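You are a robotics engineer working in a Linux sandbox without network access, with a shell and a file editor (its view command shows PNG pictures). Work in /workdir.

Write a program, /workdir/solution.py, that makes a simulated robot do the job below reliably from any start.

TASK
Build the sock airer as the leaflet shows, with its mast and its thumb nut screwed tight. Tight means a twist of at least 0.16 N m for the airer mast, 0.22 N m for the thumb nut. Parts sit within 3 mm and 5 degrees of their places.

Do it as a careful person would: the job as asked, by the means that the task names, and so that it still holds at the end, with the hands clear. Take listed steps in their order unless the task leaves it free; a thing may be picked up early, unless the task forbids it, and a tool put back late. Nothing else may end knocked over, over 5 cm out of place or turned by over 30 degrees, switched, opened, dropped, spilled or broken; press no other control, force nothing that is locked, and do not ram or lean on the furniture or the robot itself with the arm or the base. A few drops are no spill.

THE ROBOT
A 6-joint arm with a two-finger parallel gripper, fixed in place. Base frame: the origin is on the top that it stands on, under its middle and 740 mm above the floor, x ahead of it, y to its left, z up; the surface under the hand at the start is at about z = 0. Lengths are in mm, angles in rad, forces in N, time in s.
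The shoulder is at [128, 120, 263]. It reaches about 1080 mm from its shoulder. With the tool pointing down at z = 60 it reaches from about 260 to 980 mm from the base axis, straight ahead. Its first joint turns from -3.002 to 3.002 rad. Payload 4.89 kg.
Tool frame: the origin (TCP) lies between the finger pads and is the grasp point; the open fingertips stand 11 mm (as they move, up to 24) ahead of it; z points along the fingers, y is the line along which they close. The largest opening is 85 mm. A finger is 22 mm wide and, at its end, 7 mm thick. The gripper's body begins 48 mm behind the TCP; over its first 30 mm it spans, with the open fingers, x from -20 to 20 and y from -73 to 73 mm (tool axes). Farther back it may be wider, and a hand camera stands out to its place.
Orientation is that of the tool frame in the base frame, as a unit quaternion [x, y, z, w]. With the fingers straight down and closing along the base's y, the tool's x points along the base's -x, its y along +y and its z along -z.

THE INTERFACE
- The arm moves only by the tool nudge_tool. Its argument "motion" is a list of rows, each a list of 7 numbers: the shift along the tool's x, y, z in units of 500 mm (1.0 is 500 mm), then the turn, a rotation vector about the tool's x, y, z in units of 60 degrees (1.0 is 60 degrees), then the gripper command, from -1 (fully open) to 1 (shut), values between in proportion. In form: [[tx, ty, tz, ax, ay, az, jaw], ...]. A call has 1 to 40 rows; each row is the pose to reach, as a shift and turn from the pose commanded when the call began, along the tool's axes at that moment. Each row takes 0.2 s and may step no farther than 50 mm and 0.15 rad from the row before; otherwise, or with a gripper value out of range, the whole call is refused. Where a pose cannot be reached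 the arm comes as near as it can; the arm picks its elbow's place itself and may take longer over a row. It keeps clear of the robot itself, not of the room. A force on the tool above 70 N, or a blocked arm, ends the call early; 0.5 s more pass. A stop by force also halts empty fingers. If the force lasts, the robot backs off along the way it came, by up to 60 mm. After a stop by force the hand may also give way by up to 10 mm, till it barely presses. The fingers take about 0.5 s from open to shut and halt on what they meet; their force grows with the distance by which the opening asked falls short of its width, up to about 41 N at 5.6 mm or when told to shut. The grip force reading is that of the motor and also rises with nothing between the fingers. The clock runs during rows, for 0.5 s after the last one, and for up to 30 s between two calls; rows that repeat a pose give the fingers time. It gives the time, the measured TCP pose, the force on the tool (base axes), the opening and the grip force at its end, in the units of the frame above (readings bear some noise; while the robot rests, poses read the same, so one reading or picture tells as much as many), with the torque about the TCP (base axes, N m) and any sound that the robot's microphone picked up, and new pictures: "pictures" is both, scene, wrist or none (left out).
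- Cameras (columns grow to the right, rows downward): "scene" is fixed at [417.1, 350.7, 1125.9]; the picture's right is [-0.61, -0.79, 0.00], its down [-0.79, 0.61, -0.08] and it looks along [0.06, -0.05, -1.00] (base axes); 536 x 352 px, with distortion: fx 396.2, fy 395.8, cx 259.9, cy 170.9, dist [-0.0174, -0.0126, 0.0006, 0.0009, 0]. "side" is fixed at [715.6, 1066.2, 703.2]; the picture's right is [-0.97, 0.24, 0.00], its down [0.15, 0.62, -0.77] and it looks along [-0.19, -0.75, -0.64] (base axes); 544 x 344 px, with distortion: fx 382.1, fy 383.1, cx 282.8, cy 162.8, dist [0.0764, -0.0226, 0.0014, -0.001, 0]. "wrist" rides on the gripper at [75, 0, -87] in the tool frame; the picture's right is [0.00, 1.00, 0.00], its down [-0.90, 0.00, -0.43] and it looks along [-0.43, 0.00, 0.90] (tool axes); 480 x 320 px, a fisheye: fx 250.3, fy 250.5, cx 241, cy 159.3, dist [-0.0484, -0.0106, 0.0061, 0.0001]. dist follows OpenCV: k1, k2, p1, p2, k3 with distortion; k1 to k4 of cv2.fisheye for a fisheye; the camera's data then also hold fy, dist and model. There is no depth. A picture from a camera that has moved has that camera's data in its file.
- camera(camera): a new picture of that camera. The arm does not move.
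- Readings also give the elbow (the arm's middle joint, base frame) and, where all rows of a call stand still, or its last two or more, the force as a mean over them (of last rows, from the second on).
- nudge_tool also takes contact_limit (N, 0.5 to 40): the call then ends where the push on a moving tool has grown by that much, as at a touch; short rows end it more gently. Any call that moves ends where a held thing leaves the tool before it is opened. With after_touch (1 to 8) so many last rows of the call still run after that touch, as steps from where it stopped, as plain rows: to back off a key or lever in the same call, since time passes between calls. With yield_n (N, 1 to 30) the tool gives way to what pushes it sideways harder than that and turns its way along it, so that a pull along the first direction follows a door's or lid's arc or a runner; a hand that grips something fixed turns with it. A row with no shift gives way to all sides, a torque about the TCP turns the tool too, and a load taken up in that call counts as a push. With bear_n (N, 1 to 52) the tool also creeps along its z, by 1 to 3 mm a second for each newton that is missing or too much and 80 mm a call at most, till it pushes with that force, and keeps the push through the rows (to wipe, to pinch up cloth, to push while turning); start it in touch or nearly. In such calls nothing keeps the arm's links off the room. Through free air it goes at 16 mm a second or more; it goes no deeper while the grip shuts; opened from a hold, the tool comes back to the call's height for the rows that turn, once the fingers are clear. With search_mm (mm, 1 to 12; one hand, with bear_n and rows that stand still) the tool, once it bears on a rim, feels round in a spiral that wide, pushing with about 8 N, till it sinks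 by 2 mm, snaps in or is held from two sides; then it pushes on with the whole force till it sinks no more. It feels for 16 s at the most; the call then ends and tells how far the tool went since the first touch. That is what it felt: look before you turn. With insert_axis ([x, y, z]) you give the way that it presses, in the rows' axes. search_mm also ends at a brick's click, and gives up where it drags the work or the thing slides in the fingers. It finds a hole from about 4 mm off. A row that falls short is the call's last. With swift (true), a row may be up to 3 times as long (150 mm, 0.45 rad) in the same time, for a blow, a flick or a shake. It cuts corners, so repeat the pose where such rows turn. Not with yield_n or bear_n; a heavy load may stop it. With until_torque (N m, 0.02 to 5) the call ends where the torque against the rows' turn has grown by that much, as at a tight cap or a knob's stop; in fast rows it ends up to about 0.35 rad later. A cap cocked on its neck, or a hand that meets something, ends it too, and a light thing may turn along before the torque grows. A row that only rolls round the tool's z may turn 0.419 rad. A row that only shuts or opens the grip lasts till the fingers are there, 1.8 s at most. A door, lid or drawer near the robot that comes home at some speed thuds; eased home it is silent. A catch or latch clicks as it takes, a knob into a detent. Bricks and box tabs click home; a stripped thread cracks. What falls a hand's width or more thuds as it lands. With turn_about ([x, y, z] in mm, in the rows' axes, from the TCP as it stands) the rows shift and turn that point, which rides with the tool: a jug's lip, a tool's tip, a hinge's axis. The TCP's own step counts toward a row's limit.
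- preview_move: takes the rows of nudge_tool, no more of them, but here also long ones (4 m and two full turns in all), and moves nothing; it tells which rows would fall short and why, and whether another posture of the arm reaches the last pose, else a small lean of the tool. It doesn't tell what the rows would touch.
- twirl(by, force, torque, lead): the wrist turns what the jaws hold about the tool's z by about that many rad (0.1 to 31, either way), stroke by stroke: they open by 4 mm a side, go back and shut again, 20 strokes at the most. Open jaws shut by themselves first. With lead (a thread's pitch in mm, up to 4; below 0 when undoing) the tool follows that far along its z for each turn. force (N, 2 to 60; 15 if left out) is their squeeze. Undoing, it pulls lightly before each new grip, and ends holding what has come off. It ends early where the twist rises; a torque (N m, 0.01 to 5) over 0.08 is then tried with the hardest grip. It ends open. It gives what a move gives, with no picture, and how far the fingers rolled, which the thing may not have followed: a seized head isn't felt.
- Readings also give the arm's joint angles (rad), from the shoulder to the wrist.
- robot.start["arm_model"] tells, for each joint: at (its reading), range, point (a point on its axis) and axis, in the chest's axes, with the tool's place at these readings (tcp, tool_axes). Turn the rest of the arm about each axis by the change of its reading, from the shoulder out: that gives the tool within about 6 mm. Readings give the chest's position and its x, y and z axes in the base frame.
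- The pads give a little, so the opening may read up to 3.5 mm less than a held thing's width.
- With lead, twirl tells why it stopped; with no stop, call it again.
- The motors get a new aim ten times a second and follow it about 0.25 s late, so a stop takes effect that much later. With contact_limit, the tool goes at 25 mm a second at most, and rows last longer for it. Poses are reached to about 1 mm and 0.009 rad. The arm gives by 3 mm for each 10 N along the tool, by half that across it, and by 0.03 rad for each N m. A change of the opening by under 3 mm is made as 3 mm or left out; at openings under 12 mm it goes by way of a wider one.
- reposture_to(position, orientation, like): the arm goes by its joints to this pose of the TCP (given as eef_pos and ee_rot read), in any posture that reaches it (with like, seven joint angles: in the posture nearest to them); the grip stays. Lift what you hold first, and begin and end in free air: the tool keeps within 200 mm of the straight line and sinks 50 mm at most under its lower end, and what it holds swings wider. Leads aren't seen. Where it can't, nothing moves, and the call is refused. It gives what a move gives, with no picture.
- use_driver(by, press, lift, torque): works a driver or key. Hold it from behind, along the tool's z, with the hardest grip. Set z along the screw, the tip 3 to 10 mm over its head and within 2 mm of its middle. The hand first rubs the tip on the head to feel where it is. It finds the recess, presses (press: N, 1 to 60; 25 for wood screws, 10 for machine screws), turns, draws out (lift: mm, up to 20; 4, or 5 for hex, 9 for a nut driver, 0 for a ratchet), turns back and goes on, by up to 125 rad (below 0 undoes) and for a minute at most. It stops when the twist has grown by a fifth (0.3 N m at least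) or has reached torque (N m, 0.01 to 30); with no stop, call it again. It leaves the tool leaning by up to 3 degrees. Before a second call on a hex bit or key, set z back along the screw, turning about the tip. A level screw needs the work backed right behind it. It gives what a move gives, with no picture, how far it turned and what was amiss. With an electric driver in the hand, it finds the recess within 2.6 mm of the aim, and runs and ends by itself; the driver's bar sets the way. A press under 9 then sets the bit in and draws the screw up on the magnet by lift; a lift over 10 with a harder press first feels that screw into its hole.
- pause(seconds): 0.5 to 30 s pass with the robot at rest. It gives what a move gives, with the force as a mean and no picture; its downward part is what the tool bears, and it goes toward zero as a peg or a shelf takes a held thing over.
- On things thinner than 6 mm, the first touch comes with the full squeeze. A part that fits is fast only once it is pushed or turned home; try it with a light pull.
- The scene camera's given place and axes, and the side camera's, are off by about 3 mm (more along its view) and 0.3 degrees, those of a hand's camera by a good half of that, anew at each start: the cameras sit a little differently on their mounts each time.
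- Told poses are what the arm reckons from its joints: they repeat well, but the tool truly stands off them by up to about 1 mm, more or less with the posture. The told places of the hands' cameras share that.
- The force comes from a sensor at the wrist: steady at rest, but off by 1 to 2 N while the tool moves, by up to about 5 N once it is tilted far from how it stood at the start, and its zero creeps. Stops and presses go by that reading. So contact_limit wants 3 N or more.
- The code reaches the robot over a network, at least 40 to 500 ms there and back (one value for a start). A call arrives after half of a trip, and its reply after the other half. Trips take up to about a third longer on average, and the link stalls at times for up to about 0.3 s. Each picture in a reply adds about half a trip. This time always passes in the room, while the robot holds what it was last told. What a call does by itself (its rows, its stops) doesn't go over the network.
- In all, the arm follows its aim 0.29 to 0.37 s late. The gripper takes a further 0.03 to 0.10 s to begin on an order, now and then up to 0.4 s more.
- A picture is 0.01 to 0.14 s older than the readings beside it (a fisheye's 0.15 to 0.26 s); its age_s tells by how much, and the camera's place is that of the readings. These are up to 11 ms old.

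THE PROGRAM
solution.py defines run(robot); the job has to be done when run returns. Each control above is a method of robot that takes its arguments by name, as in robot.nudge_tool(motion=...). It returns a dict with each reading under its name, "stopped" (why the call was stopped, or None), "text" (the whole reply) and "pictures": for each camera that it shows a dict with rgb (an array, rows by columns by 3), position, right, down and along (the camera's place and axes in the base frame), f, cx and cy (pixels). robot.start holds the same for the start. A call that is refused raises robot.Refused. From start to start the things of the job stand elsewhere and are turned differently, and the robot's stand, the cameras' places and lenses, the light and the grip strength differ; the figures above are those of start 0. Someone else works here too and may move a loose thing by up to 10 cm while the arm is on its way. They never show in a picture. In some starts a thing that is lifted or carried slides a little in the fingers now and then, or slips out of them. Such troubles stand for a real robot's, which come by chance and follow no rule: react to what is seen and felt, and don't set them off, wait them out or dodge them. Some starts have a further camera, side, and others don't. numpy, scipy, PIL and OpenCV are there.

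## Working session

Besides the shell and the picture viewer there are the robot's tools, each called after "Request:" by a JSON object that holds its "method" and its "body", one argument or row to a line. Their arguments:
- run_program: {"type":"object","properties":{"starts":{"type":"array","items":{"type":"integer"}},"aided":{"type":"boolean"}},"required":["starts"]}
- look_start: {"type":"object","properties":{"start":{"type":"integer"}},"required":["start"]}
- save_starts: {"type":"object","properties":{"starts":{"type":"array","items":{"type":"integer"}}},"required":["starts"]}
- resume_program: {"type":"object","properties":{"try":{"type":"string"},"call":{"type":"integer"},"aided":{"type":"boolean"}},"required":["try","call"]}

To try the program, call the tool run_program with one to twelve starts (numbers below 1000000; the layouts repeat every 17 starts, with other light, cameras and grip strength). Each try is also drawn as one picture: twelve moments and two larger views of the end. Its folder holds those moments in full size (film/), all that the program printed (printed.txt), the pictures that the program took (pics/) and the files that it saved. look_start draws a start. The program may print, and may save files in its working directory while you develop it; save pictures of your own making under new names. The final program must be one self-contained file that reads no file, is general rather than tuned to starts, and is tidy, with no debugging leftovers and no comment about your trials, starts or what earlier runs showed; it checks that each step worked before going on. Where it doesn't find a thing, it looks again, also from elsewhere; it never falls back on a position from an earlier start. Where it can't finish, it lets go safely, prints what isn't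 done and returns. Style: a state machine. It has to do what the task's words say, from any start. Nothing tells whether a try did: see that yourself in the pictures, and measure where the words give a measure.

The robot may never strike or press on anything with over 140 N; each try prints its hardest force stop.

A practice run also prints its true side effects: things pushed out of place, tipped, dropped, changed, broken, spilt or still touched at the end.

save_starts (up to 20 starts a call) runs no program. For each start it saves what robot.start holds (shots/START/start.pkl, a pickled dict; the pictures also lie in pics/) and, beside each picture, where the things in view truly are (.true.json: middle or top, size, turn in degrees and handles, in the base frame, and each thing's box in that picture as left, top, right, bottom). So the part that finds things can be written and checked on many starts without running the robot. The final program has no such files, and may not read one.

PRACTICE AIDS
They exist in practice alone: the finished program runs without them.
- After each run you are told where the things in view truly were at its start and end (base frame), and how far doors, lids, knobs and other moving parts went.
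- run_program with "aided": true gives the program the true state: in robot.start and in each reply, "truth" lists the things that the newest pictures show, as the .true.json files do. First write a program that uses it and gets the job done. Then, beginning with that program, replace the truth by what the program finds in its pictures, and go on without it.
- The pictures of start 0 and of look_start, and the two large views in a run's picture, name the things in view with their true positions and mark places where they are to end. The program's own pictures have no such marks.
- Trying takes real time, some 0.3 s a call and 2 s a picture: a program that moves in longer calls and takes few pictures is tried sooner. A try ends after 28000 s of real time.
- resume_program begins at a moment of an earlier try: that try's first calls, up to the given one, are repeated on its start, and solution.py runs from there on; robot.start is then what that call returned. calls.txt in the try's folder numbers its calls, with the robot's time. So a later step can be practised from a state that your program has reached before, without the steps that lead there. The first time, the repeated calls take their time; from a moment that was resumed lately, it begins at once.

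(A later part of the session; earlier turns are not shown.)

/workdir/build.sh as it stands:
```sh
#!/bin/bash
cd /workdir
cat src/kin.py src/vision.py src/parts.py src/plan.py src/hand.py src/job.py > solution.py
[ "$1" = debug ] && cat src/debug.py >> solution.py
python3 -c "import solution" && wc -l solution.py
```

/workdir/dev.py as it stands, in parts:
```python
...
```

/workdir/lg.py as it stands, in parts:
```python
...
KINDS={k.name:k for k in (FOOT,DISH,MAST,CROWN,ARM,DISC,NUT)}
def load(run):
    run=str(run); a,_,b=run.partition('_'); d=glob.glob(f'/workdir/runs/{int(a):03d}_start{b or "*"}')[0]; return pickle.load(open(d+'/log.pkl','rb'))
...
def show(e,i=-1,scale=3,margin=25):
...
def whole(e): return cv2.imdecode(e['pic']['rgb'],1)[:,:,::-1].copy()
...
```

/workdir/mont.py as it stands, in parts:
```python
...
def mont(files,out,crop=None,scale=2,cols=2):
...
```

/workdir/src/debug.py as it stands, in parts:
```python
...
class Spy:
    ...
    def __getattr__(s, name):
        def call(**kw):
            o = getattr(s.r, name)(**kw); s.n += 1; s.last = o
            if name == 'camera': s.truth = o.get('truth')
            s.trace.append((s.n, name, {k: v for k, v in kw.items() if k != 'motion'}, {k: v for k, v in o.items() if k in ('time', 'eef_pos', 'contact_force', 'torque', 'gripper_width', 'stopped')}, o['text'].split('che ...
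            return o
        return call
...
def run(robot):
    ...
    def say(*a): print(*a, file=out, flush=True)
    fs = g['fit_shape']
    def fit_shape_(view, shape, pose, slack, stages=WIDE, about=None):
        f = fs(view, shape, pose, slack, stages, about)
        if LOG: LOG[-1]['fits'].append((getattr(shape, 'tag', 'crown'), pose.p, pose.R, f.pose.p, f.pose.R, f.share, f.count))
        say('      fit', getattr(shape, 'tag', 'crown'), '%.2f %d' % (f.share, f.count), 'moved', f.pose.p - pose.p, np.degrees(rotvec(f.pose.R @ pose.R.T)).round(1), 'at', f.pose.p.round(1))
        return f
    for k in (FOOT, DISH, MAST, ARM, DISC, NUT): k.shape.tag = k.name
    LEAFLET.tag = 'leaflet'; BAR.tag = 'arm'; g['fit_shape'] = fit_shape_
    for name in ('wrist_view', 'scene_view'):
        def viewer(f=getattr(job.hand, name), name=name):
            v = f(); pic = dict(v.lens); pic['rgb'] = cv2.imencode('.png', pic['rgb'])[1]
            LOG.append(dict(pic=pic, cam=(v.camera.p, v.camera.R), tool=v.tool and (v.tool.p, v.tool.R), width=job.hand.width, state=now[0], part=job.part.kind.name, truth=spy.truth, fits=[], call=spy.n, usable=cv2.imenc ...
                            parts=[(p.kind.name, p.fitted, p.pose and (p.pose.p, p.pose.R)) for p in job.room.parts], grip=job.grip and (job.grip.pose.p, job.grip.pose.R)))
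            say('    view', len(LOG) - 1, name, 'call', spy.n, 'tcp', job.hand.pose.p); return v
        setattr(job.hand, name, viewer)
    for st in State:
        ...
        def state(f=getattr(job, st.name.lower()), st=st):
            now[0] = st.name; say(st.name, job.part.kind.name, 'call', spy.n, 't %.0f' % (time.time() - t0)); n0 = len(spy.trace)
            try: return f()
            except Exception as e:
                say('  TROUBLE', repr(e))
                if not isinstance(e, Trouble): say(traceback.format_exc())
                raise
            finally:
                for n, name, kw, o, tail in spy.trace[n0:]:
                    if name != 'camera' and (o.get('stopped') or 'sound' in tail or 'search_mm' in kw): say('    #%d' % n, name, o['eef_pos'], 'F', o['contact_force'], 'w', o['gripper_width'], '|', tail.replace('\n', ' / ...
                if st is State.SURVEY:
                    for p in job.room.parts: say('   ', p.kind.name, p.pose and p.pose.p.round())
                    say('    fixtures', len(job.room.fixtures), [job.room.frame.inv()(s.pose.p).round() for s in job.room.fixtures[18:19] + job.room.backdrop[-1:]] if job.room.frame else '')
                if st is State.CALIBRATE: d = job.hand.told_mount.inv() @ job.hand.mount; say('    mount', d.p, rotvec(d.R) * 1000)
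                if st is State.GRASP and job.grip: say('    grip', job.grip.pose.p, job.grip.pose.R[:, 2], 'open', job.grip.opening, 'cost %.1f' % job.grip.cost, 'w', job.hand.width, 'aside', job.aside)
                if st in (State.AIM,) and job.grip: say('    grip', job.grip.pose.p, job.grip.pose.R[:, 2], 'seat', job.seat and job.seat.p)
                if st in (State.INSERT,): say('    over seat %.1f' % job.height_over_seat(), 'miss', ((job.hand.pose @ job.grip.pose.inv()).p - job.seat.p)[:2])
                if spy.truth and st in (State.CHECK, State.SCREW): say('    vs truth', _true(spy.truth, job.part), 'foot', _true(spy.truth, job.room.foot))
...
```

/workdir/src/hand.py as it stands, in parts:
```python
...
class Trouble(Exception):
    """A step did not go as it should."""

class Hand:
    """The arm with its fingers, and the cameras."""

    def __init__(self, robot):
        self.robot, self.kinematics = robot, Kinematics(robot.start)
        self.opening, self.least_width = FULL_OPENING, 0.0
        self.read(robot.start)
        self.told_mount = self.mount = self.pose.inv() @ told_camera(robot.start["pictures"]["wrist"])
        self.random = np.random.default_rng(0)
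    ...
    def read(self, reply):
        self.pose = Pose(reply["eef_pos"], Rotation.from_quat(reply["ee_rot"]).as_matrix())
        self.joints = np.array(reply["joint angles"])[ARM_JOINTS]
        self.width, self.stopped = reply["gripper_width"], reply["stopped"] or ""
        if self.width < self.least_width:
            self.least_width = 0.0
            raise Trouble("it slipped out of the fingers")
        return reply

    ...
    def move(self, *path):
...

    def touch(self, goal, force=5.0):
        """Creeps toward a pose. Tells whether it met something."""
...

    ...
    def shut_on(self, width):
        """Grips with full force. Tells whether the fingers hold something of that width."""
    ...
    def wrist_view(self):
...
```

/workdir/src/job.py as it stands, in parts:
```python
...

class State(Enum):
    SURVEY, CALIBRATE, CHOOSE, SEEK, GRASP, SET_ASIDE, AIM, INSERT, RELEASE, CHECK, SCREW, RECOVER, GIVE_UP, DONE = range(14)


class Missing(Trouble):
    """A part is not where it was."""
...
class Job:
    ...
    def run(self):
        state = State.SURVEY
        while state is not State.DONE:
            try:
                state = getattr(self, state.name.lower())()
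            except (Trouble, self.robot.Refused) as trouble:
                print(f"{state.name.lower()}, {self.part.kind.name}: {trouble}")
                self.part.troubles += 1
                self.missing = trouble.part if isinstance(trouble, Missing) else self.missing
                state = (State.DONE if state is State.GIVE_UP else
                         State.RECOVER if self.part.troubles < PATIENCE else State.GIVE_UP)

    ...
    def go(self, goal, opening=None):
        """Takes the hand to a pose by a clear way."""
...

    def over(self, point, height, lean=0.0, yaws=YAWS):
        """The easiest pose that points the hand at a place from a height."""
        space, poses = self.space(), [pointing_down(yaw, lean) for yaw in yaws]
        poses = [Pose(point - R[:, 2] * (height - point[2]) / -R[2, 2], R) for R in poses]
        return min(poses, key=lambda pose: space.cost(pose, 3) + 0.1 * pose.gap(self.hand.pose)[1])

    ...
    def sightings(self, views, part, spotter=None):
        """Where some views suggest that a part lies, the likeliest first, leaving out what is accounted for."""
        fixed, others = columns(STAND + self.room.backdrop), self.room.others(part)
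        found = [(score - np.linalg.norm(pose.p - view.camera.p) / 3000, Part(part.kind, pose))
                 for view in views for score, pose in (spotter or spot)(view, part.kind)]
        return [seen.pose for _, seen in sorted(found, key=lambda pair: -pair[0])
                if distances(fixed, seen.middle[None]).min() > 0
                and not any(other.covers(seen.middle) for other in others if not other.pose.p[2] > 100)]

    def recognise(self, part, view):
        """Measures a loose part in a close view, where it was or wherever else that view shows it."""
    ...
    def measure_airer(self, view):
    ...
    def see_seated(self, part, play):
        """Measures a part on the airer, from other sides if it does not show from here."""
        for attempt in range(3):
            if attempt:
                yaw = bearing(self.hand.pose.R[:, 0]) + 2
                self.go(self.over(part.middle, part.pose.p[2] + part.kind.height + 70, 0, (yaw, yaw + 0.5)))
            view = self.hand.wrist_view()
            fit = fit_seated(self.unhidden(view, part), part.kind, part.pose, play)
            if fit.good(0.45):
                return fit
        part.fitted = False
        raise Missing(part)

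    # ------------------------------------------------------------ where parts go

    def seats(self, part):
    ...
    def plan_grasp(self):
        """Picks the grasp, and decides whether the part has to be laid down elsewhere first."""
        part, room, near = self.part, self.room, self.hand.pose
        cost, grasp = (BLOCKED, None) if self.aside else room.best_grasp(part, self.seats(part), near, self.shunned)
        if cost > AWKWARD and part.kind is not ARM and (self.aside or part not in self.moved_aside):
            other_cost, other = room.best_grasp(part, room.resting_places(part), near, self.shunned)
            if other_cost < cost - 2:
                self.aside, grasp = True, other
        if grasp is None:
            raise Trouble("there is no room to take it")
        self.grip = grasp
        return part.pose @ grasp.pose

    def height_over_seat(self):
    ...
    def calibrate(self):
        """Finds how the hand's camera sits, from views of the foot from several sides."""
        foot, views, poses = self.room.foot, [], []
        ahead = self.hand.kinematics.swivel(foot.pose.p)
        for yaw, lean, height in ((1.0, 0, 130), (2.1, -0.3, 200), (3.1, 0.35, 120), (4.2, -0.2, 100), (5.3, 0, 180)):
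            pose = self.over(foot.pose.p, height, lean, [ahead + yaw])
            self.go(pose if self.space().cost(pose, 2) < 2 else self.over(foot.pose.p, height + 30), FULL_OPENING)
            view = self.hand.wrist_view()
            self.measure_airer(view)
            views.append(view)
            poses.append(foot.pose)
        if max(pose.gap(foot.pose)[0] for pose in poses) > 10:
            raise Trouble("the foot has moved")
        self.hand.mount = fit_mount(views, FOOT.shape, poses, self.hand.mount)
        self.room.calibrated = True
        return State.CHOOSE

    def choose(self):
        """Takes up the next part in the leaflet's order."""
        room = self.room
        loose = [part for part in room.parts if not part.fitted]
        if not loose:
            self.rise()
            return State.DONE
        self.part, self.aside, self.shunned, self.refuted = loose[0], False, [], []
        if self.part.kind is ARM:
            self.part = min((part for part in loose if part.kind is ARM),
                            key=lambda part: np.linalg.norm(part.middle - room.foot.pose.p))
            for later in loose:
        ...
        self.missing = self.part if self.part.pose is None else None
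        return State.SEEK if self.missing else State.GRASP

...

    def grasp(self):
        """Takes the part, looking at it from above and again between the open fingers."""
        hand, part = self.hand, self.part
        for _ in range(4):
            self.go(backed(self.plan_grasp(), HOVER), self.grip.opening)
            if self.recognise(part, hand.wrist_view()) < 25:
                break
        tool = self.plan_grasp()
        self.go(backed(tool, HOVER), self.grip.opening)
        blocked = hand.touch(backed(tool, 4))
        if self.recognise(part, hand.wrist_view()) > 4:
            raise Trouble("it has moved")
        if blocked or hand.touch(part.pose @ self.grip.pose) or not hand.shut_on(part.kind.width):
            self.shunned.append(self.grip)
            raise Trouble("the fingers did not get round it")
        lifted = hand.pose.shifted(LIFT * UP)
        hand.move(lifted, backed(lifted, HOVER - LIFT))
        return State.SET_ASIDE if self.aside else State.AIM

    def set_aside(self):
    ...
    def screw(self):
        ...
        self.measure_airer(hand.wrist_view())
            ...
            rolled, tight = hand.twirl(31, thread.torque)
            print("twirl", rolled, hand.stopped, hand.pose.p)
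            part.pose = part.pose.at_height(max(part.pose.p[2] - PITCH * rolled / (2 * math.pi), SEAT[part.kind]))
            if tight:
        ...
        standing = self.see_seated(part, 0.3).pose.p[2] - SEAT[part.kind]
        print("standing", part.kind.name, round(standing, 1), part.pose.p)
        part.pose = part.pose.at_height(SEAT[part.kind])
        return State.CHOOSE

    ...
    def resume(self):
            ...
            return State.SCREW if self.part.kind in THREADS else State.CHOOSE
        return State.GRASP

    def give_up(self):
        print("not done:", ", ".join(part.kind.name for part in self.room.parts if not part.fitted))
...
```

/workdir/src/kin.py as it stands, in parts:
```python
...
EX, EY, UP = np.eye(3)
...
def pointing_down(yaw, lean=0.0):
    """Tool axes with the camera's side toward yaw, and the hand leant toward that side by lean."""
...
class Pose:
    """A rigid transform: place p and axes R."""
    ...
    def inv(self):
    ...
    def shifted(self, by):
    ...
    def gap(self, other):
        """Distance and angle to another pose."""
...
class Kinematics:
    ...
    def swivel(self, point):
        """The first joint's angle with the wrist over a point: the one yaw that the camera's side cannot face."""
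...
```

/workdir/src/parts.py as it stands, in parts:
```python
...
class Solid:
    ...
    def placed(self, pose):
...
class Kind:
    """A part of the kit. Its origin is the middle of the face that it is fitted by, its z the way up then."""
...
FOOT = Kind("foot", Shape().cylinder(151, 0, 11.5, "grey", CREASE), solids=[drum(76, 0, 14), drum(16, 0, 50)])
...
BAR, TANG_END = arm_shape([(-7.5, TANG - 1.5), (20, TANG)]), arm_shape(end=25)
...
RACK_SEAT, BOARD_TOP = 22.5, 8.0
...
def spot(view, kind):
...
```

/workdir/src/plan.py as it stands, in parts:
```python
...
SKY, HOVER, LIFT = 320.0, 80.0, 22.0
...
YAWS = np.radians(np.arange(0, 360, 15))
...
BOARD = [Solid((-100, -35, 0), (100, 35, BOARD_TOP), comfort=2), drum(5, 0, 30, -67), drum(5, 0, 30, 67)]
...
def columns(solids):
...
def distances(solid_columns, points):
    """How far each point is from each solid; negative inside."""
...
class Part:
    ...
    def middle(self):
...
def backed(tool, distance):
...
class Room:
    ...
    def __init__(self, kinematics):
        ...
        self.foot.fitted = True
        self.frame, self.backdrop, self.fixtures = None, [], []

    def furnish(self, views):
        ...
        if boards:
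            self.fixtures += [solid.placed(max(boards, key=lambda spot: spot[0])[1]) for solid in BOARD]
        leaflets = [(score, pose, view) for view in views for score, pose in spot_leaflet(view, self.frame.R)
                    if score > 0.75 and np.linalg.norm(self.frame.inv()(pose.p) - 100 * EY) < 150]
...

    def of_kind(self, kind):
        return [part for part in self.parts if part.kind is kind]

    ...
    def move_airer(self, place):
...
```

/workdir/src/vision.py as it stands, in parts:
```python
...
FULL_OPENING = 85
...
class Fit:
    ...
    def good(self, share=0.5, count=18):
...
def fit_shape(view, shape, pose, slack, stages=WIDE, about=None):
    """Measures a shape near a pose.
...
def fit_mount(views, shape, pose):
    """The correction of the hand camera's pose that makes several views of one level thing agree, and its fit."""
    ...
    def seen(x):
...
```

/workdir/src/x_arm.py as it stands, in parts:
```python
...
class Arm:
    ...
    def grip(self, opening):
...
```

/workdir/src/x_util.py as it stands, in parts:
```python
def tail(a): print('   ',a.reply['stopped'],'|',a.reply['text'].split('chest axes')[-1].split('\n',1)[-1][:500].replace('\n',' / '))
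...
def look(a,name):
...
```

```bash
cd /workdir && python3 - <<'E'
s=open('src/job.py').read()
def rep(a,b,cnt=1):
    global s
    assert s.count(a)>=1,a
    s=s.replace(a,b)
rep('''    def over(self, point, height, lean=0.0, yaws=YAWS):
        """The easiest pose that points the hand at a place from a height."""
        space, poses = self.space(), [pointing_down(yaw, lean) for yaw in yaws]
''','''    def over(self, point, height, leans=(0.0,), yaws=YAWS):
        """The easiest pose that points the hand at a place from a height."""
        space, poses = self.space(), [pointing_down(yaw, lean) for lean in leans for yaw in yaws]
''')
rep("part.kind.height + 70, 0, (yaw, yaw + 0.5)))","part.kind.height + 70, yaws=(yaw, yaw + 0.5)))")
rep('''        foot, views, poses = self.room.foot, [], []
        ahead = self.hand.kinematics.swivel(foot.pose.p)
''','''        foot, views = self.room.foot, []
        ahead = self.hand.kinematics.swivel(foot.pose.p)
''')
rep("self.over(foot.pose.p, height, lean, [ahead + yaw])","self.over(foot.pose.p, height, [lean], [ahead + yaw])")
rep('''            view = self.hand.wrist_view()
            self.measure_airer(view)
            views.append(view)
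            poses.append(foot.pose)
        if max(pose.gap(foot.pose)[0] for pose in poses) > 10:
            raise Trouble("the foot has moved")
        self.hand.mount = fit_mount(views, FOOT.shape, poses, self.hand.mount)
        self.room.calibrated = True
''','''            views.append(self.hand.wrist_view())
        places = [fit_shape(view, FOOT.shape, foot.pose, (15, 15, 0, 0, 0, 0)).pose.p for view in views]
        correction, fit = fit_mount(views, FOOT.shape, Pose(np.median(places, 0)))
        if not fit.good(0.7):
            raise Missing(foot)
        self.hand.mount = self.hand.mount @ correction
        self.room.move_airer(fit.pose.p)
''')
rep('''        return [seen.pose for _, seen in sorted(found, key=lambda pair: -pair[0])''','''        return [self.room.rested(seen) for _, seen in sorted(found, key=lambda pair: -pair[0])''')
rep('''        if grasp is None:
            raise Trouble("there is no room to take it")
        self.grip = grasp
        return part.pose @ grasp.pose
''','''        self.grip = grasp
''')
rep('''        for _ in range(4):
            self.go(backed(self.plan_grasp(), HOVER), self.grip.opening)
            if self.recognise(part, hand.wrist_view()) < 25:
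                break
        tool = self.plan_grasp()
        self.go(backed(tool, HOVER), self.grip.opening)
        blocked = hand.touch(backed(tool, 4))
        if self.recognise(part, hand.wrist_view()) > 4:
            raise Trouble("it has moved")
        if blocked or hand.touch(part.pose @ self.grip.pose) or not hand.shut_on(part.kind.width):
            self.shunned.append(self.grip)
            raise Trouble("the fingers did not get round it")
''','''        self.plan_grasp()
        if self.grip is None:
            raise Trouble("there is no room to take it")
        tool = part.pose @ self.grip.pose
        self.go(backed(tool, HOVER), self.grip.opening)
        blocked = hand.touch(backed(tool, 4))
        if self.recognise(part, hand.wrist_view()) > 4:
            raise Trouble("it has moved")
        tool = part.pose @ self.grip.pose
        if not blocked and hand.touch(tool):
            hand.move(backed(hand.pose, 1))
        if hand.pose.gap(tool)[0] > 3.5 or not hand.shut_on(part.kind.width):
            self.shunned.append(self.grip)
            raise Trouble("the fingers did not get round it")
''')
rep('''    def grasp(self):
        """Takes the part, looking at it from above and again between the open fingers."""''','''    def look(self):
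        """Measures the part from above, from over its likely grasp if it has one."""
        part = self.part
        self.plan_grasp()
        if self.grip:
            self.go(backed(part.pose @ self.grip.pose, HOVER), self.grip.opening)
        else:
            self.go(self.over(part.middle, 150, (0, 0.5, -0.5)), FULL_OPENING)
        if self.recognise(part, self.hand.wrist_view()) > 25:
            raise Trouble("it has moved")
        return State.GRASP

    def grasp(self):
        """Takes the part, after a last look at it between the open fingers."""''')
rep("return State.SEEK if self.missing else State.GRASP","return State.SEEK if self.missing else State.LOOK")
rep('''        return State.GRASP

    def give_up''','''        return State.LOOK

    def give_up''')
rep('''class State(Enum):
    SURVEY, CALIBRATE, CHOOSE, SEEK, GRASP, SET_ASIDE, AIM, INSERT, RELEASE, CHECK, SCREW, RECOVER, GIVE_UP, DONE = range(14)
''','''State = Enum("State", "SURVEY CALIBRATE CHOOSE SEEK LOOK GRASP SET_ASIDE AIM INSERT RELEASE CHECK SCREW "
                      "RECOVER GIVE_UP DONE")
''')
rep('''                self.missing = trouble.part if isinstance(trouble, Missing) else self.missing
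''','''                if isinstance(trouble, (Missing, Slipped)):
                    self.missing = getattr(trouble, "part", self.part)
''')
rep('''            print("twirl", rolled, hand.stopped, hand.pose.p)
''','')
rep('''        print("standing", part.kind.name, round(standing, 1), part.pose.p)
''','''        if standing > 3.5:
            raise Trouble(f"it is tight {standing:.0f} mm over its seat")
''')
open('src/job.py','w').write(s)

s=open('src/hand.py').read()
rep('''class Hand:''','''class Slipped(Trouble):
    """The load has left the fingers."""


class Hand:''')
rep('raise Trouble("it slipped out of the fingers")','raise Slipped("it slipped out of the fingers")')
open('src/hand.py','w').write(s)

s=open('src/plan.py').read()
rep("self.frame, self.backdrop, self.fixtures = None, [], []","self.frame, self.backdrop, self.fixtures, self.board = None, [], [], []")
rep('''            self.fixtures += [solid.placed(max(boards, key=lambda spot: spot[0])[1]) for solid in BOARD]
''','''            self.board = [solid.placed(max(boards, key=lambda spot: spot[0])[1]) for solid in BOARD]
            self.fixtures += self.board
''')
rep('''    def of_kind(self, kind):''','''    def rested(self, part):
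        """The pose of a part that was spotted on the table, raised onto the board if it lies there."""
        on_board = self.board and distances(columns(self.board), part.middle[None] * (1, 1, 0) + UP).min() < 0
        return part.pose.shifted(BOARD_TOP * UP) if on_board else part.pose

    def of_kind(self, kind):''')
open('src/plan.py','w').write(s)

s=open('src/debug.py').read()
rep("""say('    over seat %.1f' % job.height_over_seat(), 'miss', ((job.hand.pose @ job.grip.pose.inv()).p - job.seat.p)[:2])""","""say('    over seat %.1f' % job.height_over_seat(), 'miss', (((job.hand.pose @ job.grip.pose.inv()).p - job.seat.p) @ job.seat.R)[:2])""")
rep("LEAFLET.tag = 'leaflet'; BAR.tag = 'arm';","LEAFLET.tag = 'leaflet'; BAR.tag = 'arm'; TANG_END.tag = 'tang';")
rep("or 'search_mm' in kw)","or 'search_mm' in kw or name == 'twirl')")
rep("tail.replace('\\n', ' / ')[:170])","(str(o.get('stopped') or '')[:75] + (' // ' + tail.replace('\\n', ' / ')[:150] if name == 'twirl' or 'sound' in tail else '')), 'SEARCH' * ('search_mm' in kw))")
rep("o['text'].split('chest axes')[-1].split('\\n', 1)[-1][:300] if 'chest axes' in o['text'] else ''","o['text'].split('chest axes')[-1].split('\\n', 1)[-1][:400] if 'chest axes' in o['text'] else ''")
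open('src/debug.py','w').write(s)
s=open('lg.py').read()
rep("def load(run):","KINDS['tang']=Kind('tang',TANG_END)\ndef load(run):")
open('lg.py','w').write(s)
E
./build.sh debug; python3 - <<'E'
import pickle
L,T=pickle.load(open('/workdir/runs/025_start0/log.pkl','rb'))
for t in T[36:40]+T[70:80]: print(t[0],t[1],t[2],t[3].get('stopped'),'||',t[4][:200].replace('\n',' / '))
E
nproc
```

```text
1605 solution.py
37 nudge_tool {} None || : [[1.0, 0.0, 0.0], [0.0, 1.0, 0.0], [0.0, 0.0, 1.0]]
38 nudge_tool {'contact_limit': 4} stopped in row 5: the force on the tool changed by as much as was asked; the commanded pose now lies on the row's line, as far along as the tool got || stopped in row 5: the force on the tool changed by as much as was asked; the commanded pose now lies on the row's line, as far along as the tool got
39 nudge_tool {'bear_n': 6, 'search_mm': 3, 'insert_axis': [-0.008186307975103228, -0.0022249965265665186, 0.9999640162286808]} None || : [[1.0, 0.0, 0.0001], [0.0, 1.0, 0.0], [-0.0001, 0.0, 1.0]]
40 nudge_tool {} None || : [[1.0, 0.0, 0.0], [0.0, 1.0, 0.0], [0.0, 0.0, 1.0]]
71 nudge_tool {} None || : [[1.0, 0.0, 0.0003], [0.0, 1.0, 0.0001], [-0.0003, -0.0001, 1.0]]
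72 nudge_tool {} None || : [[1.0, 0.0, 0.0003], [0.0, 1.0, 0.0001], [-0.0003, -0.0001, 1.0]]
73 nudge_tool {} None || : [[1.0, 0.0, 0.0004], [0.0, 1.0, 0.0001], [-0.0004, -0.0001, 1.0]]
74 nudge_tool {} None || : [[1.0, 0.0, 0.0005], [0.0, 1.0, 0.0001], [-0.0005, -0.0001, 1.0]]
75 nudge_tool {} None || : [[1.0, 0.0, 0.0005], [0.0, 1.0, 0.0001], [-0.0005, -0.0001, 1.0]]
76 nudge_tool {} None || : [[1.0, 0.0, 0.0005], [0.0, 1.0, 0.0001], [-0.0005, -0.0001, 1.0]]
77 nudge_tool {} None || : [[1.0, 0.0, 0.0006], [0.0, 1.0, 0.0001], [-0.0006, -0.0001, 1.0]]
78 twirl {'by': 31, 'force': 15, 'torque': 0.24, 'lead': 1.5} None || fingers rolled: 16.755 / strokes: 6
79 twirl {'by': 31, 'force': 15, 'torque': 0.24, 'lead': 1.5} the twist at the wrist rose to the torque asked for || fingers rolled: 10.28 / strokes: 6 / stopped: the twist at the wrist rose to the torque asked for
80 nudge_tool {} None || : [[1.0, 0.0, 0.0], [0.0, 1.0, 0.0], [0.0, 0.0, 1.0]]
2
```

```bash
cd /workdir && python3 - <<'E'
s=open('src/debug.py').read()
a=s.index("o['text'].split('chest axes')"); b=s.index("else ''",a)+len("else ''")
s=s[:a]+"' / '.join(l for l in o['text'].split('\\n') if not l.startswith(('time','eef_pos','ee_rot','contact_force','torque','gripper_','joint','elbow','chest','stopped','picture')))[:400]"+s[b:]
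s=s.replace("if name != 'camera' and (o.get('stopped') or 'sound' in tail or","if name != 'camera' and (o.get('stopped') or 'sound' in tail or 'hear' in tail or")
s=s.replace("if name == 'twirl' or 'sound' in tail else","if name == 'twirl' or 'sound' in tail or 'hear' in tail or 'search_mm' in kw else")
open('src/debug.py','w').write(s)
E
./build.sh debug
```

```text
1605 solution.py
```

Request:
{"method": "run_program", "body": {
  "starts": [0,5,13,9,7,15],
  "aided": true
}}

```text
start 0: the program ran to its end; ended at 709 s after 315 calls; force stops 0; side effects: none; picture: runs/026_start0/film.png
truly, at the start (base frame, mm): airer foot middle [574.0, 160.0, 25.0], turned 113.0 degrees; drip dish middle [551.0, 427.0, 11.0], turned 46.0 degrees; slotted crown middle [884.0, 554.0, 12.0], turned 68.0 degrees; airer arm middle [844.0, 397.0, 34.0], turned -45.0 degrees; airer arm middle [814.0, 367.0, 34.0], turned -45.0 degrees; airer arm middle [784.0, 337.0, 34.0], turned -45.0 degrees; airer arm middle [476.0, 29.0, 34.0], turned -45.0 degrees; airer arm middle [446.0, -1.0, 34.0], turned -45.0 degrees; airer arm middle [416.0, -30.0, 34.0], turned -45.0 degrees; locking disc middle [310.0, 128.0, 12.0], turned -159.0 degrees; airer mast middle [363.0, 299.0, 15.0], turned -7.0 degrees; thumb nut middle [238.0, -44.0, 13.0], turned 174.0 degrees; wool rinse flask cap middle [476.0, -295.0, 177.0], turned -133.0 degrees; wool rinse flask middle [476.0, -295.0, 93.0], turned -133.0 degrees; sock airer leaflet middle [782.0, 66.0, 133.0], turned -134.0 degrees; washing line carton middle [384.0, -389.0, 40.0], turned -133.0 degrees
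truly, at the end (base frame, mm): airer foot middle [573.0, 159.0, 25.0], turned 114.0 degrees; drip dish middle [574.0, 159.0, 25.0], turned 46.0 degrees; slotted crown middle [573.0, 159.0, 183.0], turned 92.0 degrees; airer arm middle [572.0, 189.0, 148.0], turned 91.0 degrees; airer arm middle [575.0, 87.0, 187.0], turned -88.0 degrees; airer arm middle [636.0, 125.0, 187.0], turned -28.0 degrees; airer arm middle [511.0, 121.0, 187.0], turned -148.0 degrees; airer arm middle [634.0, 196.0, 187.0], turned 32.0 degrees; airer arm middle [509.0, 193.0, 187.0], turned 152.0 degrees; locking disc middle [310.0, 128.0, 12.0], turned -159.0 degrees; airer mast middle [573.0, 159.0, 133.0], turned 10.0 degrees; thumb nut middle [238.0, -44.0, 13.0], turned 174.0 degrees; sock airer leaflet middle [782.0, 66.0, 133.0], turned -134.0 degrees
insert, arm: the arm fell short
recover, arm: the arm fell short
insert, arm: it stays 5 mm over its seat
check, arm: the arm is not where it was
look, arm: the arm is not where it was
look, arm: the arm is not where it was
look, arm: the arm is not where it was
look, arm: the arm is not where it was
look, arm: the arm is not where it was
not done: arm, disc, nut
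calls 315 views 81 real 707 s

start 5: the program ran to its end; ended at 803 s after 289 calls; force stops 0; side effects: none; picture: runs/026_start5/film.png
truly, at the start (base frame, mm): airer foot middle [486.0, 242.0, 25.0], turned -40.0 degrees; drip dish middle [675.0, 151.0, 11.0], turned 143.0 degrees; slotted crown middle [545.0, 395.0, 12.0], turned 16.0 degrees; airer arm middle [879.0, 291.0, 34.0], turned -45.0 degrees; airer arm middle [849.0, 261.0, 34.0], turned -45.0 degrees; airer arm middle [820.0, 231.0, 34.0], turned -45.0 degrees; airer arm middle [511.0, -77.0, 34.0], turned -45.0 degrees; airer arm middle [482.0, -107.0, 34.0], turned -45.0 degrees; airer arm middle [452.0, -136.0, 34.0], turned -45.0 degrees; locking disc middle [369.0, 143.0, 4.0], turned 71.0 degrees; airer mast middle [558.0, 28.0, 15.0], turned -66.0 degrees; thumb nut middle [389.0, -175.0, 13.0], turned -52.0 degrees; sock airer leaflet middle [790.0, -79.0, 133.0], turned -134.0 degrees
truly, at the end (base frame, mm): airer foot middle [486.0, 242.0, 25.0], turned -40.0 degrees; drip dish middle [486.0, 243.0, 25.0], turned 144.0 degrees; slotted crown middle [486.0, 243.0, 183.0], turned 26.0 degrees; airer arm middle [481.0, 171.0, 189.0], turned -94.0 degrees; airer arm middle [552.0, 274.0, 189.0], turned 25.0 degrees; airer arm middle [546.0, 202.0, 189.0], turned -34.0 degrees; airer arm middle [427.0, 283.0, 189.0], turned 146.0 degrees; airer arm middle [421.0, 212.0, 189.0], turned -154.0 degrees; airer arm middle [492.0, 315.0, 189.0], turned 86.0 degrees; locking disc middle [486.0, 242.0, 213.0], turned 17.0 degrees; airer mast middle [486.0, 242.0, 133.0], turned 39.0 degrees; thumb nut middle [486.0, 242.0, 230.0], turned -109.0 degrees
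calls 289 views 64 real 922 s

start 13: the program ran to its end; ended at 1046 s after 374 calls; force stops 0; side effects: none; picture: runs/026_start13/film.png
truly, at the start (base frame, mm): airer foot middle [398.0, -488.0, 25.0], turned 161.0 degrees; drip dish middle [104.0, -513.0, 11.0], turned -135.0 degrees; slotted crown middle [186.0, -349.0, 12.0], turned 3.0 degrees; airer arm middle [416.0, -223.0, 34.0], turned 0.0 degrees; airer arm middle [416.0, -265.0, 34.0], turned 0.0 degrees; airer arm middle [416.0, -307.0, 34.0], turned 0.0 degrees; airer arm middle [416.0, -743.0, 34.0], turned 0.0 degrees; airer arm middle [416.0, -785.0, 34.0], turned 0.0 degrees; airer arm middle [416.0, -827.0, 34.0], turned 0.0 degrees; locking disc middle [302.0, -738.0, 9.0], turned 135.0 degrees; airer mast middle [350.0, -887.0, 17.0], turned -45.0 degrees; thumb nut middle [126.0, -796.0, 13.0], turned 42.0 degrees; sock airer leaflet middle [633.0, -463.0, 133.0], turned -89.0 degrees; sock clip pot cap middle [637.0, -58.0, 52.0], turned -92.0 degrees; sock clip pot middle [637.0, -58.0, 28.0], turned -92.0 degrees
truly, at the end (base frame, mm): airer foot middle [398.0, -488.0, 25.0], turned 161.0 degrees; drip dish middle [399.0, -488.0, 25.0], turned -135.0 degrees; slotted crown middle [398.0, -488.0, 184.0], turned -35.0 degrees; airer arm middle [457.0, -530.0, 189.0], turned -35.0 degrees; airer arm middle [392.0, -560.0, 189.0], turned -95.0 degrees; airer arm middle [404.0, -416.0, 189.0], turned 85.0 degrees; airer arm middle [339.0, -446.0, 189.0], turned 145.0 degrees; airer arm middle [464.0, -458.0, 189.0], turned 25.0 degrees; airer arm middle [332.0, -518.0, 189.0], turned -155.0 degrees; locking disc middle [398.0, -488.0, 213.0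], turned 121.0 degrees; airer mast middle [398.0, -488.0, 134.0], turned 178.0 degrees; thumb nut middle [398.0, -488.0, 230.0], turned 19.0 degrees; sock airer leaflet middle [633.0, -463.0, 133.0], turned -89.0 degrees
grasp, mast: it has moved
screw, mast: the fingers did not get round it
check, arm: it has not stayed in its seat
insert, arm: it stays 18 mm over its seat
recover, arm: the arm fell short
calls 374 views 72 real 1184 s

start 9: the program ran to its end; ended at 143 s after 70 calls; force stops 0; side effects: none; picture: runs/026_start9/film.png
truly, at the start (base frame, mm): airer foot middle [485.0, -277.0, 25.0], turned -137.0 degrees; drip dish middle [718.0, -127.0, 11.0], turned -38.0 degrees; slotted crown middle [909.0, -249.0, 12.0], turned 109.0 degrees; airer arm middle [827.0, -366.0, 34.0], turned -90.0 degrees; airer arm middle [785.0, -366.0, 34.0], turned -90.0 degrees; airer arm middle [743.0, -366.0, 34.0], turned -90.0 degrees; airer arm middle [307.0, -366.0, 34.0], turned -90.0 degrees; airer arm middle [265.0, -366.0, 34.0], turned -90.0 degrees; airer arm middle [223.0, -366.0, 34.0], turned -90.0 degrees; locking disc middle [515.0, -97.0, 4.0], turned 12.0 degrees; airer mast middle [102.0, -254.0, 16.0], turned 16.0 degrees; thumb nut middle [177.0, -361.0, 15.0], turned -1.0 degrees; sock airer leaflet middle [515.0, -544.0, 133.0], turned -178.0 degrees
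truly, at the end (base frame, mm): airer foot middle [485.0, -277.0, 25.0], turned -137.0 degrees; drip dish middle [484.0, -276.0, 25.0], turned -40.0 degrees; slotted crown middle [909.0, -249.0, 12.0], turned 109.0 degrees; airer arm middle [827.0, -366.0, 34.0], turned -90.0 degrees; airer arm middle [785.0, -366.0, 34.0], turned -90.0 degrees; airer arm middle [743.0, -366.0, 34.0], turned -90.0 degrees; airer arm middle [307.0, -366.0, 34.0], turned -90.0 degrees; airer arm middle [265.0, -366.0, 34.0], turned -90.0 degrees; airer arm middle [223.0, -366.0, 34.0], turned -90.0 degrees; locking disc middle [515.0, -97.0, 4.0], turned 12.0 degrees; airer mast middle [102.0, -254.0, 16.0], turned 16.0 degrees; thumb nut middle [177.0, -361.0, 15.0], turned -1.0 degrees; sock airer leaflet middle [515.0, -544.0, 133.0], turned -178.0 degrees
grasp, mast: the mast is not where it was
look, mast: the mast is not where it was
look, mast: there is no clear way
look, mast: there is no clear way
look, mast: there is no clear way
look, mast: there is no clear way
look, mast: there is no clear way
look, mast: there is no clear way
look, mast: there is no clear way
not done: mast, crown, arm, arm, arm, arm, arm, arm, disc, nut
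calls 70 views 22 real 105 s

start 7: the program ran to its end; ended at 122 s after 65 calls; force stops 0; side effects: none; picture: runs/026_start7/film.png
truly, at the start (base frame, mm): airer foot middle [492.0, 301.0, 25.0], turned -106.0 degrees; drip dish middle [598.0, 512.0, 11.0], turned -90.0 degrees; slotted crown middle [933.0, 536.0, 12.0], turned -97.0 degrees; airer arm middle [844.0, 397.0, 34.0], turned -45.0 degrees; airer arm middle [814.0, 367.0, 34.0], turned -45.0 degrees; airer arm middle [784.0, 337.0, 34.0], turned -45.0 degrees; airer arm middle [476.0, 29.0, 34.0], turned -45.0 degrees; airer arm middle [446.0, -1.0, 34.0], turned -45.0 degrees; airer arm middle [416.0, -30.0, 34.0], turned -45.0 degrees; locking disc middle [646.0, 225.0, 4.0], turned -166.0 degrees; airer mast middle [375.0, -131.0, 15.0], turned -160.0 degrees; thumb nut middle [366.0, 184.0, 21.0], turned -141.0 degrees; wool rinse flask cap middle [476.0, -295.0, 177.0], turned -133.0 degrees; wool rinse flask middle [476.0, -295.0, 93.0], turned -133.0 degrees; washing line carton middle [384.0, -389.0, 40.0], turned -133.0 degrees; sock airer leaflet middle [780.0, 70.0, 133.0], turned -134.0 degrees
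truly, at the end (base frame, mm): airer foot middle [492.0, 301.0, 25.0], turned -106.0 degrees; drip dish middle [492.0, 301.0, 25.0], turned -90.0 degrees; slotted crown middle [933.0, 536.0, 12.0], turned -97.0 degrees; airer arm middle [844.0, 397.0, 34.0], turned -45.0 degrees; airer arm middle [814.0, 367.0, 34.0], turned -45.0 degrees; airer arm middle [784.0, 337.0, 34.0], turned -45.0 degrees; airer arm middle [476.0, 29.0, 34.0], turned -45.0 degrees; airer arm middle [446.0, -1.0, 34.0], turned -45.0 degrees; airer arm middle [416.0, -30.0, 34.0], turned -45.0 degrees; locking disc middle [646.0, 225.0, 4.0], turned -166.0 degrees; airer mast middle [375.0, -131.0, 15.0], turned -160.0 degrees; thumb nut middle [366.0, 184.0, 21.0], turned -141.0 degrees; sock airer leaflet middle [780.0, 70.0, 133.0], turned -134.0 degrees
grasp, mast: the mast is not where it was
look, mast: there is no clear way
look, mast: there is no clear way
look, mast: there is no clear way
look, mast: there is no clear way
look, mast: there is no clear way
look, mast: there is no clear way
look, mast: there is no clear way
look, mast: there is no clear way
not done: mast, crown, arm, arm, arm, arm, arm, arm, disc, nut
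calls 65 views 19 real 83 s

start 15: the program ran to its end; ended at 114 s after 58 calls; force stops 0; side effects: none; picture: runs/026_start15/film.png
truly, at the start (base frame, mm): airer foot middle [539.0, 210.0, 25.0], turned 164.0 degrees; drip dish middle [615.0, 526.0, 11.0], turned 127.0 degrees; slotted crown middle [854.0, 385.0, 12.0], turned 148.0 degrees; airer arm middle [773.0, 326.0, 34.0], turned -45.0 degrees; airer arm middle [743.0, 296.0, 34.0], turned -45.0 degrees; airer arm middle [713.0, 267.0, 34.0], turned -45.0 degrees; airer arm middle [405.0, -42.0, 34.0], turned -45.0 degrees; airer arm middle [375.0, -71.0, 34.0], turned -45.0 degrees; airer arm middle [346.0, -101.0, 34.0], turned -45.0 degrees; locking disc middle [342.0, 230.0, 4.0], turned 112.0 degrees; airer mast middle [466.0, -7.0, 15.0], turned -92.0 degrees; thumb nut middle [214.0, -124.0, 13.0], turned -25.0 degrees; wool rinse flask cap middle [405.0, -366.0, 177.0], turned -133.0 degrees; wool rinse flask middle [405.0, -366.0, 93.0], turned -133.0 degrees; sock airer leaflet middle [746.0, 12.0, 133.0], turned -135.0 degrees
truly, at the end (base frame, mm): airer foot middle [539.0, 210.0, 25.0], turned 164.0 degrees; drip dish middle [615.0, 526.0, 11.0], turned 127.0 degrees; slotted crown middle [854.0, 385.0, 12.0], turned 148.0 degrees; airer arm middle [773.0, 326.0, 34.0], turned -45.0 degrees; airer arm middle [743.0, 296.0, 34.0], turned -45.0 degrees; airer arm middle [713.0, 267.0, 34.0], turned -45.0 degrees; airer arm middle [405.0, -42.0, 34.0], turned -45.0 degrees; airer arm middle [375.0, -71.0, 34.0], turned -45.0 degrees; airer arm middle [346.0, -101.0, 34.0], turned -45.0 degrees; locking disc middle [342.0, 230.0, 4.0], turned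 112.0 degrees; airer mast middle [466.0, -7.0, 15.0], turned -92.0 degrees; thumb nut middle [214.0, -124.0, 13.0], turned -25.0 degrees; sock airer leaflet middle [746.0, 12.0, 133.0], turned -135.0 degrees
calibrate, foot: the foot is not where it was
calibrate, foot: the foot is not where it was
calibrate, foot: there is no clear way
calibrate, foot: there is no clear way
calibrate, foot: there is no clear way
calibrate, foot: there is no clear way
calibrate, foot: there is no clear way
calibrate, foot: there is no clear way
calibrate, foot: there is no clear way
not done: dish, mast, crown, arm, arm, arm, arm, arm, arm, disc, nut
calls 58 views 20 real 68 s
```

```bash
cd /workdir; for s in 15 7 9; do echo == $s; grep -v "^    arm\|RECOVER" runs/026_start$s/log.txt | awk 'BEGIN{n=0} /TROUBLE/{n++} n<3' | cut -c1-150 | grep -v "fit foot\|fit dish" | tail -32; done
```

```text
== 15
    view 5 scene_view call 13 tcp [671.  381.6 320.2]
      fit leaflet 0.56 92 moved [ 0.57 -1.47  0.  ] [ 0.   0.  -0.2] at [669.8  72.2   0. ]
    foot [539. 207.   0.]
    dish [620. 528.   0.]
    mast [468.  88.  20.]
    crown [860. 385.   0.]
    disc [341. 230.   0.]
    nut [ 217. -122.    0.]
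    fixtures 21 [array([ 361., -177.,    0.]), array([41., 95.,  0.])]
CALIBRATE foot call 13 t 22
    view 6 wrist_view call 15 tcp [538.  207.5 130.3]
    view 7 wrist_view call 17 tcp [577.6 159.5 199.8]
    view 8 wrist_view call 19 tcp [495.6 202.3 120.2]
    view 9 wrist_view call 21 tcp [545.6 226.7  99.7]
    view 10 wrist_view call 23 tcp [538.2 207.1 180.1]
  TROUBLE Missing('the foot is not where it was')
    mount [0. 0. 0.] [-0. -0. -0.]
SEEK foot call 25 t 37
    view 11 scene_view call 27 tcp [671.  380.8 320.2]
    view 12 wrist_view call 28 tcp [671.  380.8 320.2]
CALIBRATE foot call 28 t 39
    view 13 wrist_view call 31 tcp [540.6 210.4 130.5]
    view 14 wrist_view call 33 tcp [578.8 162.5 201.1]
    view 15 wrist_view call 35 tcp [497.4 205.6 119.6]
    view 16 wrist_view call 37 tcp [547.5 230.   99.9]
    view 17 wrist_view call 39 tcp [541.1 210.9 180. ]
  TROUBLE Missing('the foot is not where it was')
    mount [0. 0. 0.] [-0. -0. -0.]
SEEK foot call 41 t 55
    view 18 scene_view call 44 tcp [670.3 382.  319.5]
    view 19 wrist_view call 45 tcp [670.3 382.  319.5]
CALIBRATE foot call 45 t 60
== 7
CHOOSE foot call 23 t 30
LOOK dish call 23 t 30
    view 11 wrist_view call 25 tcp [599.9 514.4 108.1]
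GRASP dish call 25 t 32
    view 12 wrist_view call 28 tcp [598.7 511.7  32.4]
    grip [ 0.   0.  28.3] [ 0.  0. -1.] open 61 cost 0.0 w 42.0 aside False
AIM dish call 31 t 38
    view 13 wrist_view call 33 tcp [462.4 318.4 101.5]
    grip [ 0.03 -0.2  28.55] [ 0. -0. -1.] seat [492.39 301.26  14.  ]
INSERT dish call 33 t 41
    #36 nudge_tool [492.5, 301.0, 43.3] F [-0.8, -0.5, 1.3] w 42.0 | stopped in row 8: the force on the tool changed by as much as was asked; th 
    over seat 0.8 miss [ 0.02 -0.09]
RELEASE dish call 36 t 45
CHECK dish call 38 t 47
    view 14 wrist_view call 39 tcp [492.5 301.1  93.1]
    vs truth [ 0.4  0.3 -0.2] tilt 0 foot [0.4 0.3 0. ] tilt 0
CHOOSE dish call 39 t 47
LOOK mast call 39 t 47
    view 15 wrist_view call 42 tcp [ 372.6 -149.2  107.7]
      fit mast 0.72 197 moved [ 9.77 20.79  4.32] [ 1.2  0.8 -5.4] at [346.9 -38.7  24.3]
GRASP mast call 42 t 52
    view 16 wrist_view call 45 tcp [ 370.  -116.8   32. ]
      fit mast 0.49 97 moved [ 0.13  0.81 -5.03] [-1.4 -0.5  0.4] at [347.  -37.9  19.3]
      fit mast 0.37 78 moved [-1.04 -5.62  1.19] [5.5 1.2 2.5] at [347.3 -38.4  21.2]
  TROUBLE Missing('the mast is not where it was')
    grip [10.34  0.   78.76] [-0.94  0.   -0.34] open 36 cost 0.0 w 36.0 aside False
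SEEK mast call 47 t 57
    view 17 scene_view call 49 tcp [447.4 186.6 320.2]
    view 18 wrist_view call 50 tcp [447.4 186.6 320.2]
LOOK mast call 50 t 60
  TROUBLE Trouble('there is no clear way')
LOOK mast call 52 t 63
== 9
INSERT dish call 33 t 44
    #36 nudge_tool [484.7, -279.3, 43.7] F [-0.4, -0.5, 0.0] w 41.7 | stopped in row 9: the force on the tool changed by as much as was asked; th 
    #37 nudge_tool [483.6, -277.7, 42.3] F [5.2, -1.9, 2.6] w 41.3 |  // mean force: [0.1, 0.0, 4.38] / the tool went since the first touch: [-1.2, 1.
    over seat 0.4 miss [-0.82  1.52]
RELEASE dish call 37 t 71
CHECK dish call 39 t 73
    view 14 wrist_view call 40 tcp [ 481.7 -277.3   90.6]
    vs truth [-0.2 -2.5 -0.2] tilt 0 foot [-1.2 -1.5  0. ] tilt 0
CHOOSE dish call 40 t 74
LOOK mast call 40 t 74
    view 15 wrist_view call 42 tcp [  83.1 -283.2  107.8]
      fit mast 0.42 115 moved [6.92 4.01 6.11] [-0.9  2.2 -1.9] at [   2.6 -285.4   26.1]
      fit mast 0.56 154 moved [0.33 9.38 3.59] [-0.3 -0.1 -5.5] at [   8.4 -281.5   23.6]
      fit mast 0.22 56 moved [-9.92 -4.55 -5.27] [ 0.4 -6.1 -0.2] at [  45.5 -248.7   14.7]
      fit mast 0.31 53 moved [  5.42 -17.68  -0.82] [ 2.   0.7 -2.9] at [-152.   -46.    19.2]
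GRASP mast call 42 t 78
    view 16 wrist_view call 45 tcp [  74.6 -272.7   38.3]
      fit mast 0.43 83 moved [-0.07  1.24 -4.3 ] [ 0.5 -1.8 -0.7] at [   8.3 -280.3   19.3]
      fit mast 0.33 63 moved [ 1.03 -2.98  7.09] [-1.6  3.6  2.1] at [  16.1 -297.5   27.1]
  TROUBLE Missing('the mast is not where it was')
    grip [14.5   8.37 64.95] [-0.85 -0.49 -0.17] open 28 cost 4.0 w 28.5 aside False
SEEK mast call 47 t 86
    view 17 scene_view call 49 tcp [ 447.6 -185.8  319.6]
    view 18 wrist_view call 50 tcp [ 447.6 -185.8  319.6]
LOOK mast call 50 t 90
    view 19 wrist_view call 52 tcp [ 857.1 -305.1  110.9]
      fit mast 0.14 38 moved [-4.03 -9.94  8.11] [ 6.8 -1.8 -2.1] at [ 875.8 -235.4   28.1]
  TROUBLE Missing('the mast is not where it was')
SEEK mast call 54 t 94
    view 20 scene_view call 56 tcp [ 709.5 -310.3  319.7]
    view 21 wrist_view call 57 tcp [ 709.5 -310.3  319.7]
LOOK mast call 57 t 96
```

```bash
cd /workdir && grep "fit foot" runs/026_start15/log.txt | head -5; python3 t20.py 26_15 26_7 26_9 26_13 26_0 26_5 2>&1 | grep -v "^    "; python3 - <<'E'
from lg import *
ims=[]
for run,i in (('26_7',15),('26_7',16),('26_9',15),('26_9',16)):
    L,_=load(run); ims.append(show(L[i],1 if (run,i)==('26_9',15) else 0,scale=2.5,margin=15))
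mont(ims,'v/a.png',scale=1,cols=4)
L,_=load('26_15'); mont([whole(L[i]) for i in (6,8)],'v/b.png',scale=1,cols=2)
E
```

```text
      fit foot 0.73 160 moved [-1.02  3.72  0.  ] [0. 0. 0.] at [537.6 211.1   0. ]
      fit foot 0.75 166 moved [-2.67  3.    0.  ] [0. 0. 0.] at [536.  210.4   0. ]
      fit foot 0.68 204 moved [1.35 0.65 0.  ] [0. 0. 0.] at [540. 208.   0.]
      fit foot 0.76 168 moved [2.73 1.88 0.  ] [0. 0. 0.] at [541.4 209.3   0. ]
      fit foot 0.78 186 moved [1.51 4.86 0.  ] [0. 0. 0.] at [540.2 212.2   0. ]
26_15 [ 3.11  0.26 -3.73] [ 1.48  0.1  -1.11] [539.56 210.1    0.  ] 0.6395348837209303 770
26_7 [ 2.35 -1.13  0.36] [-4.21  3.44  1.06] [492.01 301.19   0.  ] 0.896845694799659 1052
26_9 [ 2.58  0.65 -0.55] [ 0.15 -0.68 -0.86] [ 484.79 -276.61    0.  ] 0.8330578512396695 1008
26_13 [ 0.8   4.13 -0.84] [-5.6   2.97  1.53] [ 398.32 -488.49    0.  ] 0.9187817258883249 1086
26_0 [ 0.1  -1.05 -4.86] [-3.4   2.56  1.56] [573.76 160.02   0.  ] 0.9034369885433715 1104
26_5 [-2.51 -2.22 -2.67] [-3.72  1.81  1.65] [486.29 242.36   0.  ] 0.9059967585089141 1118
```

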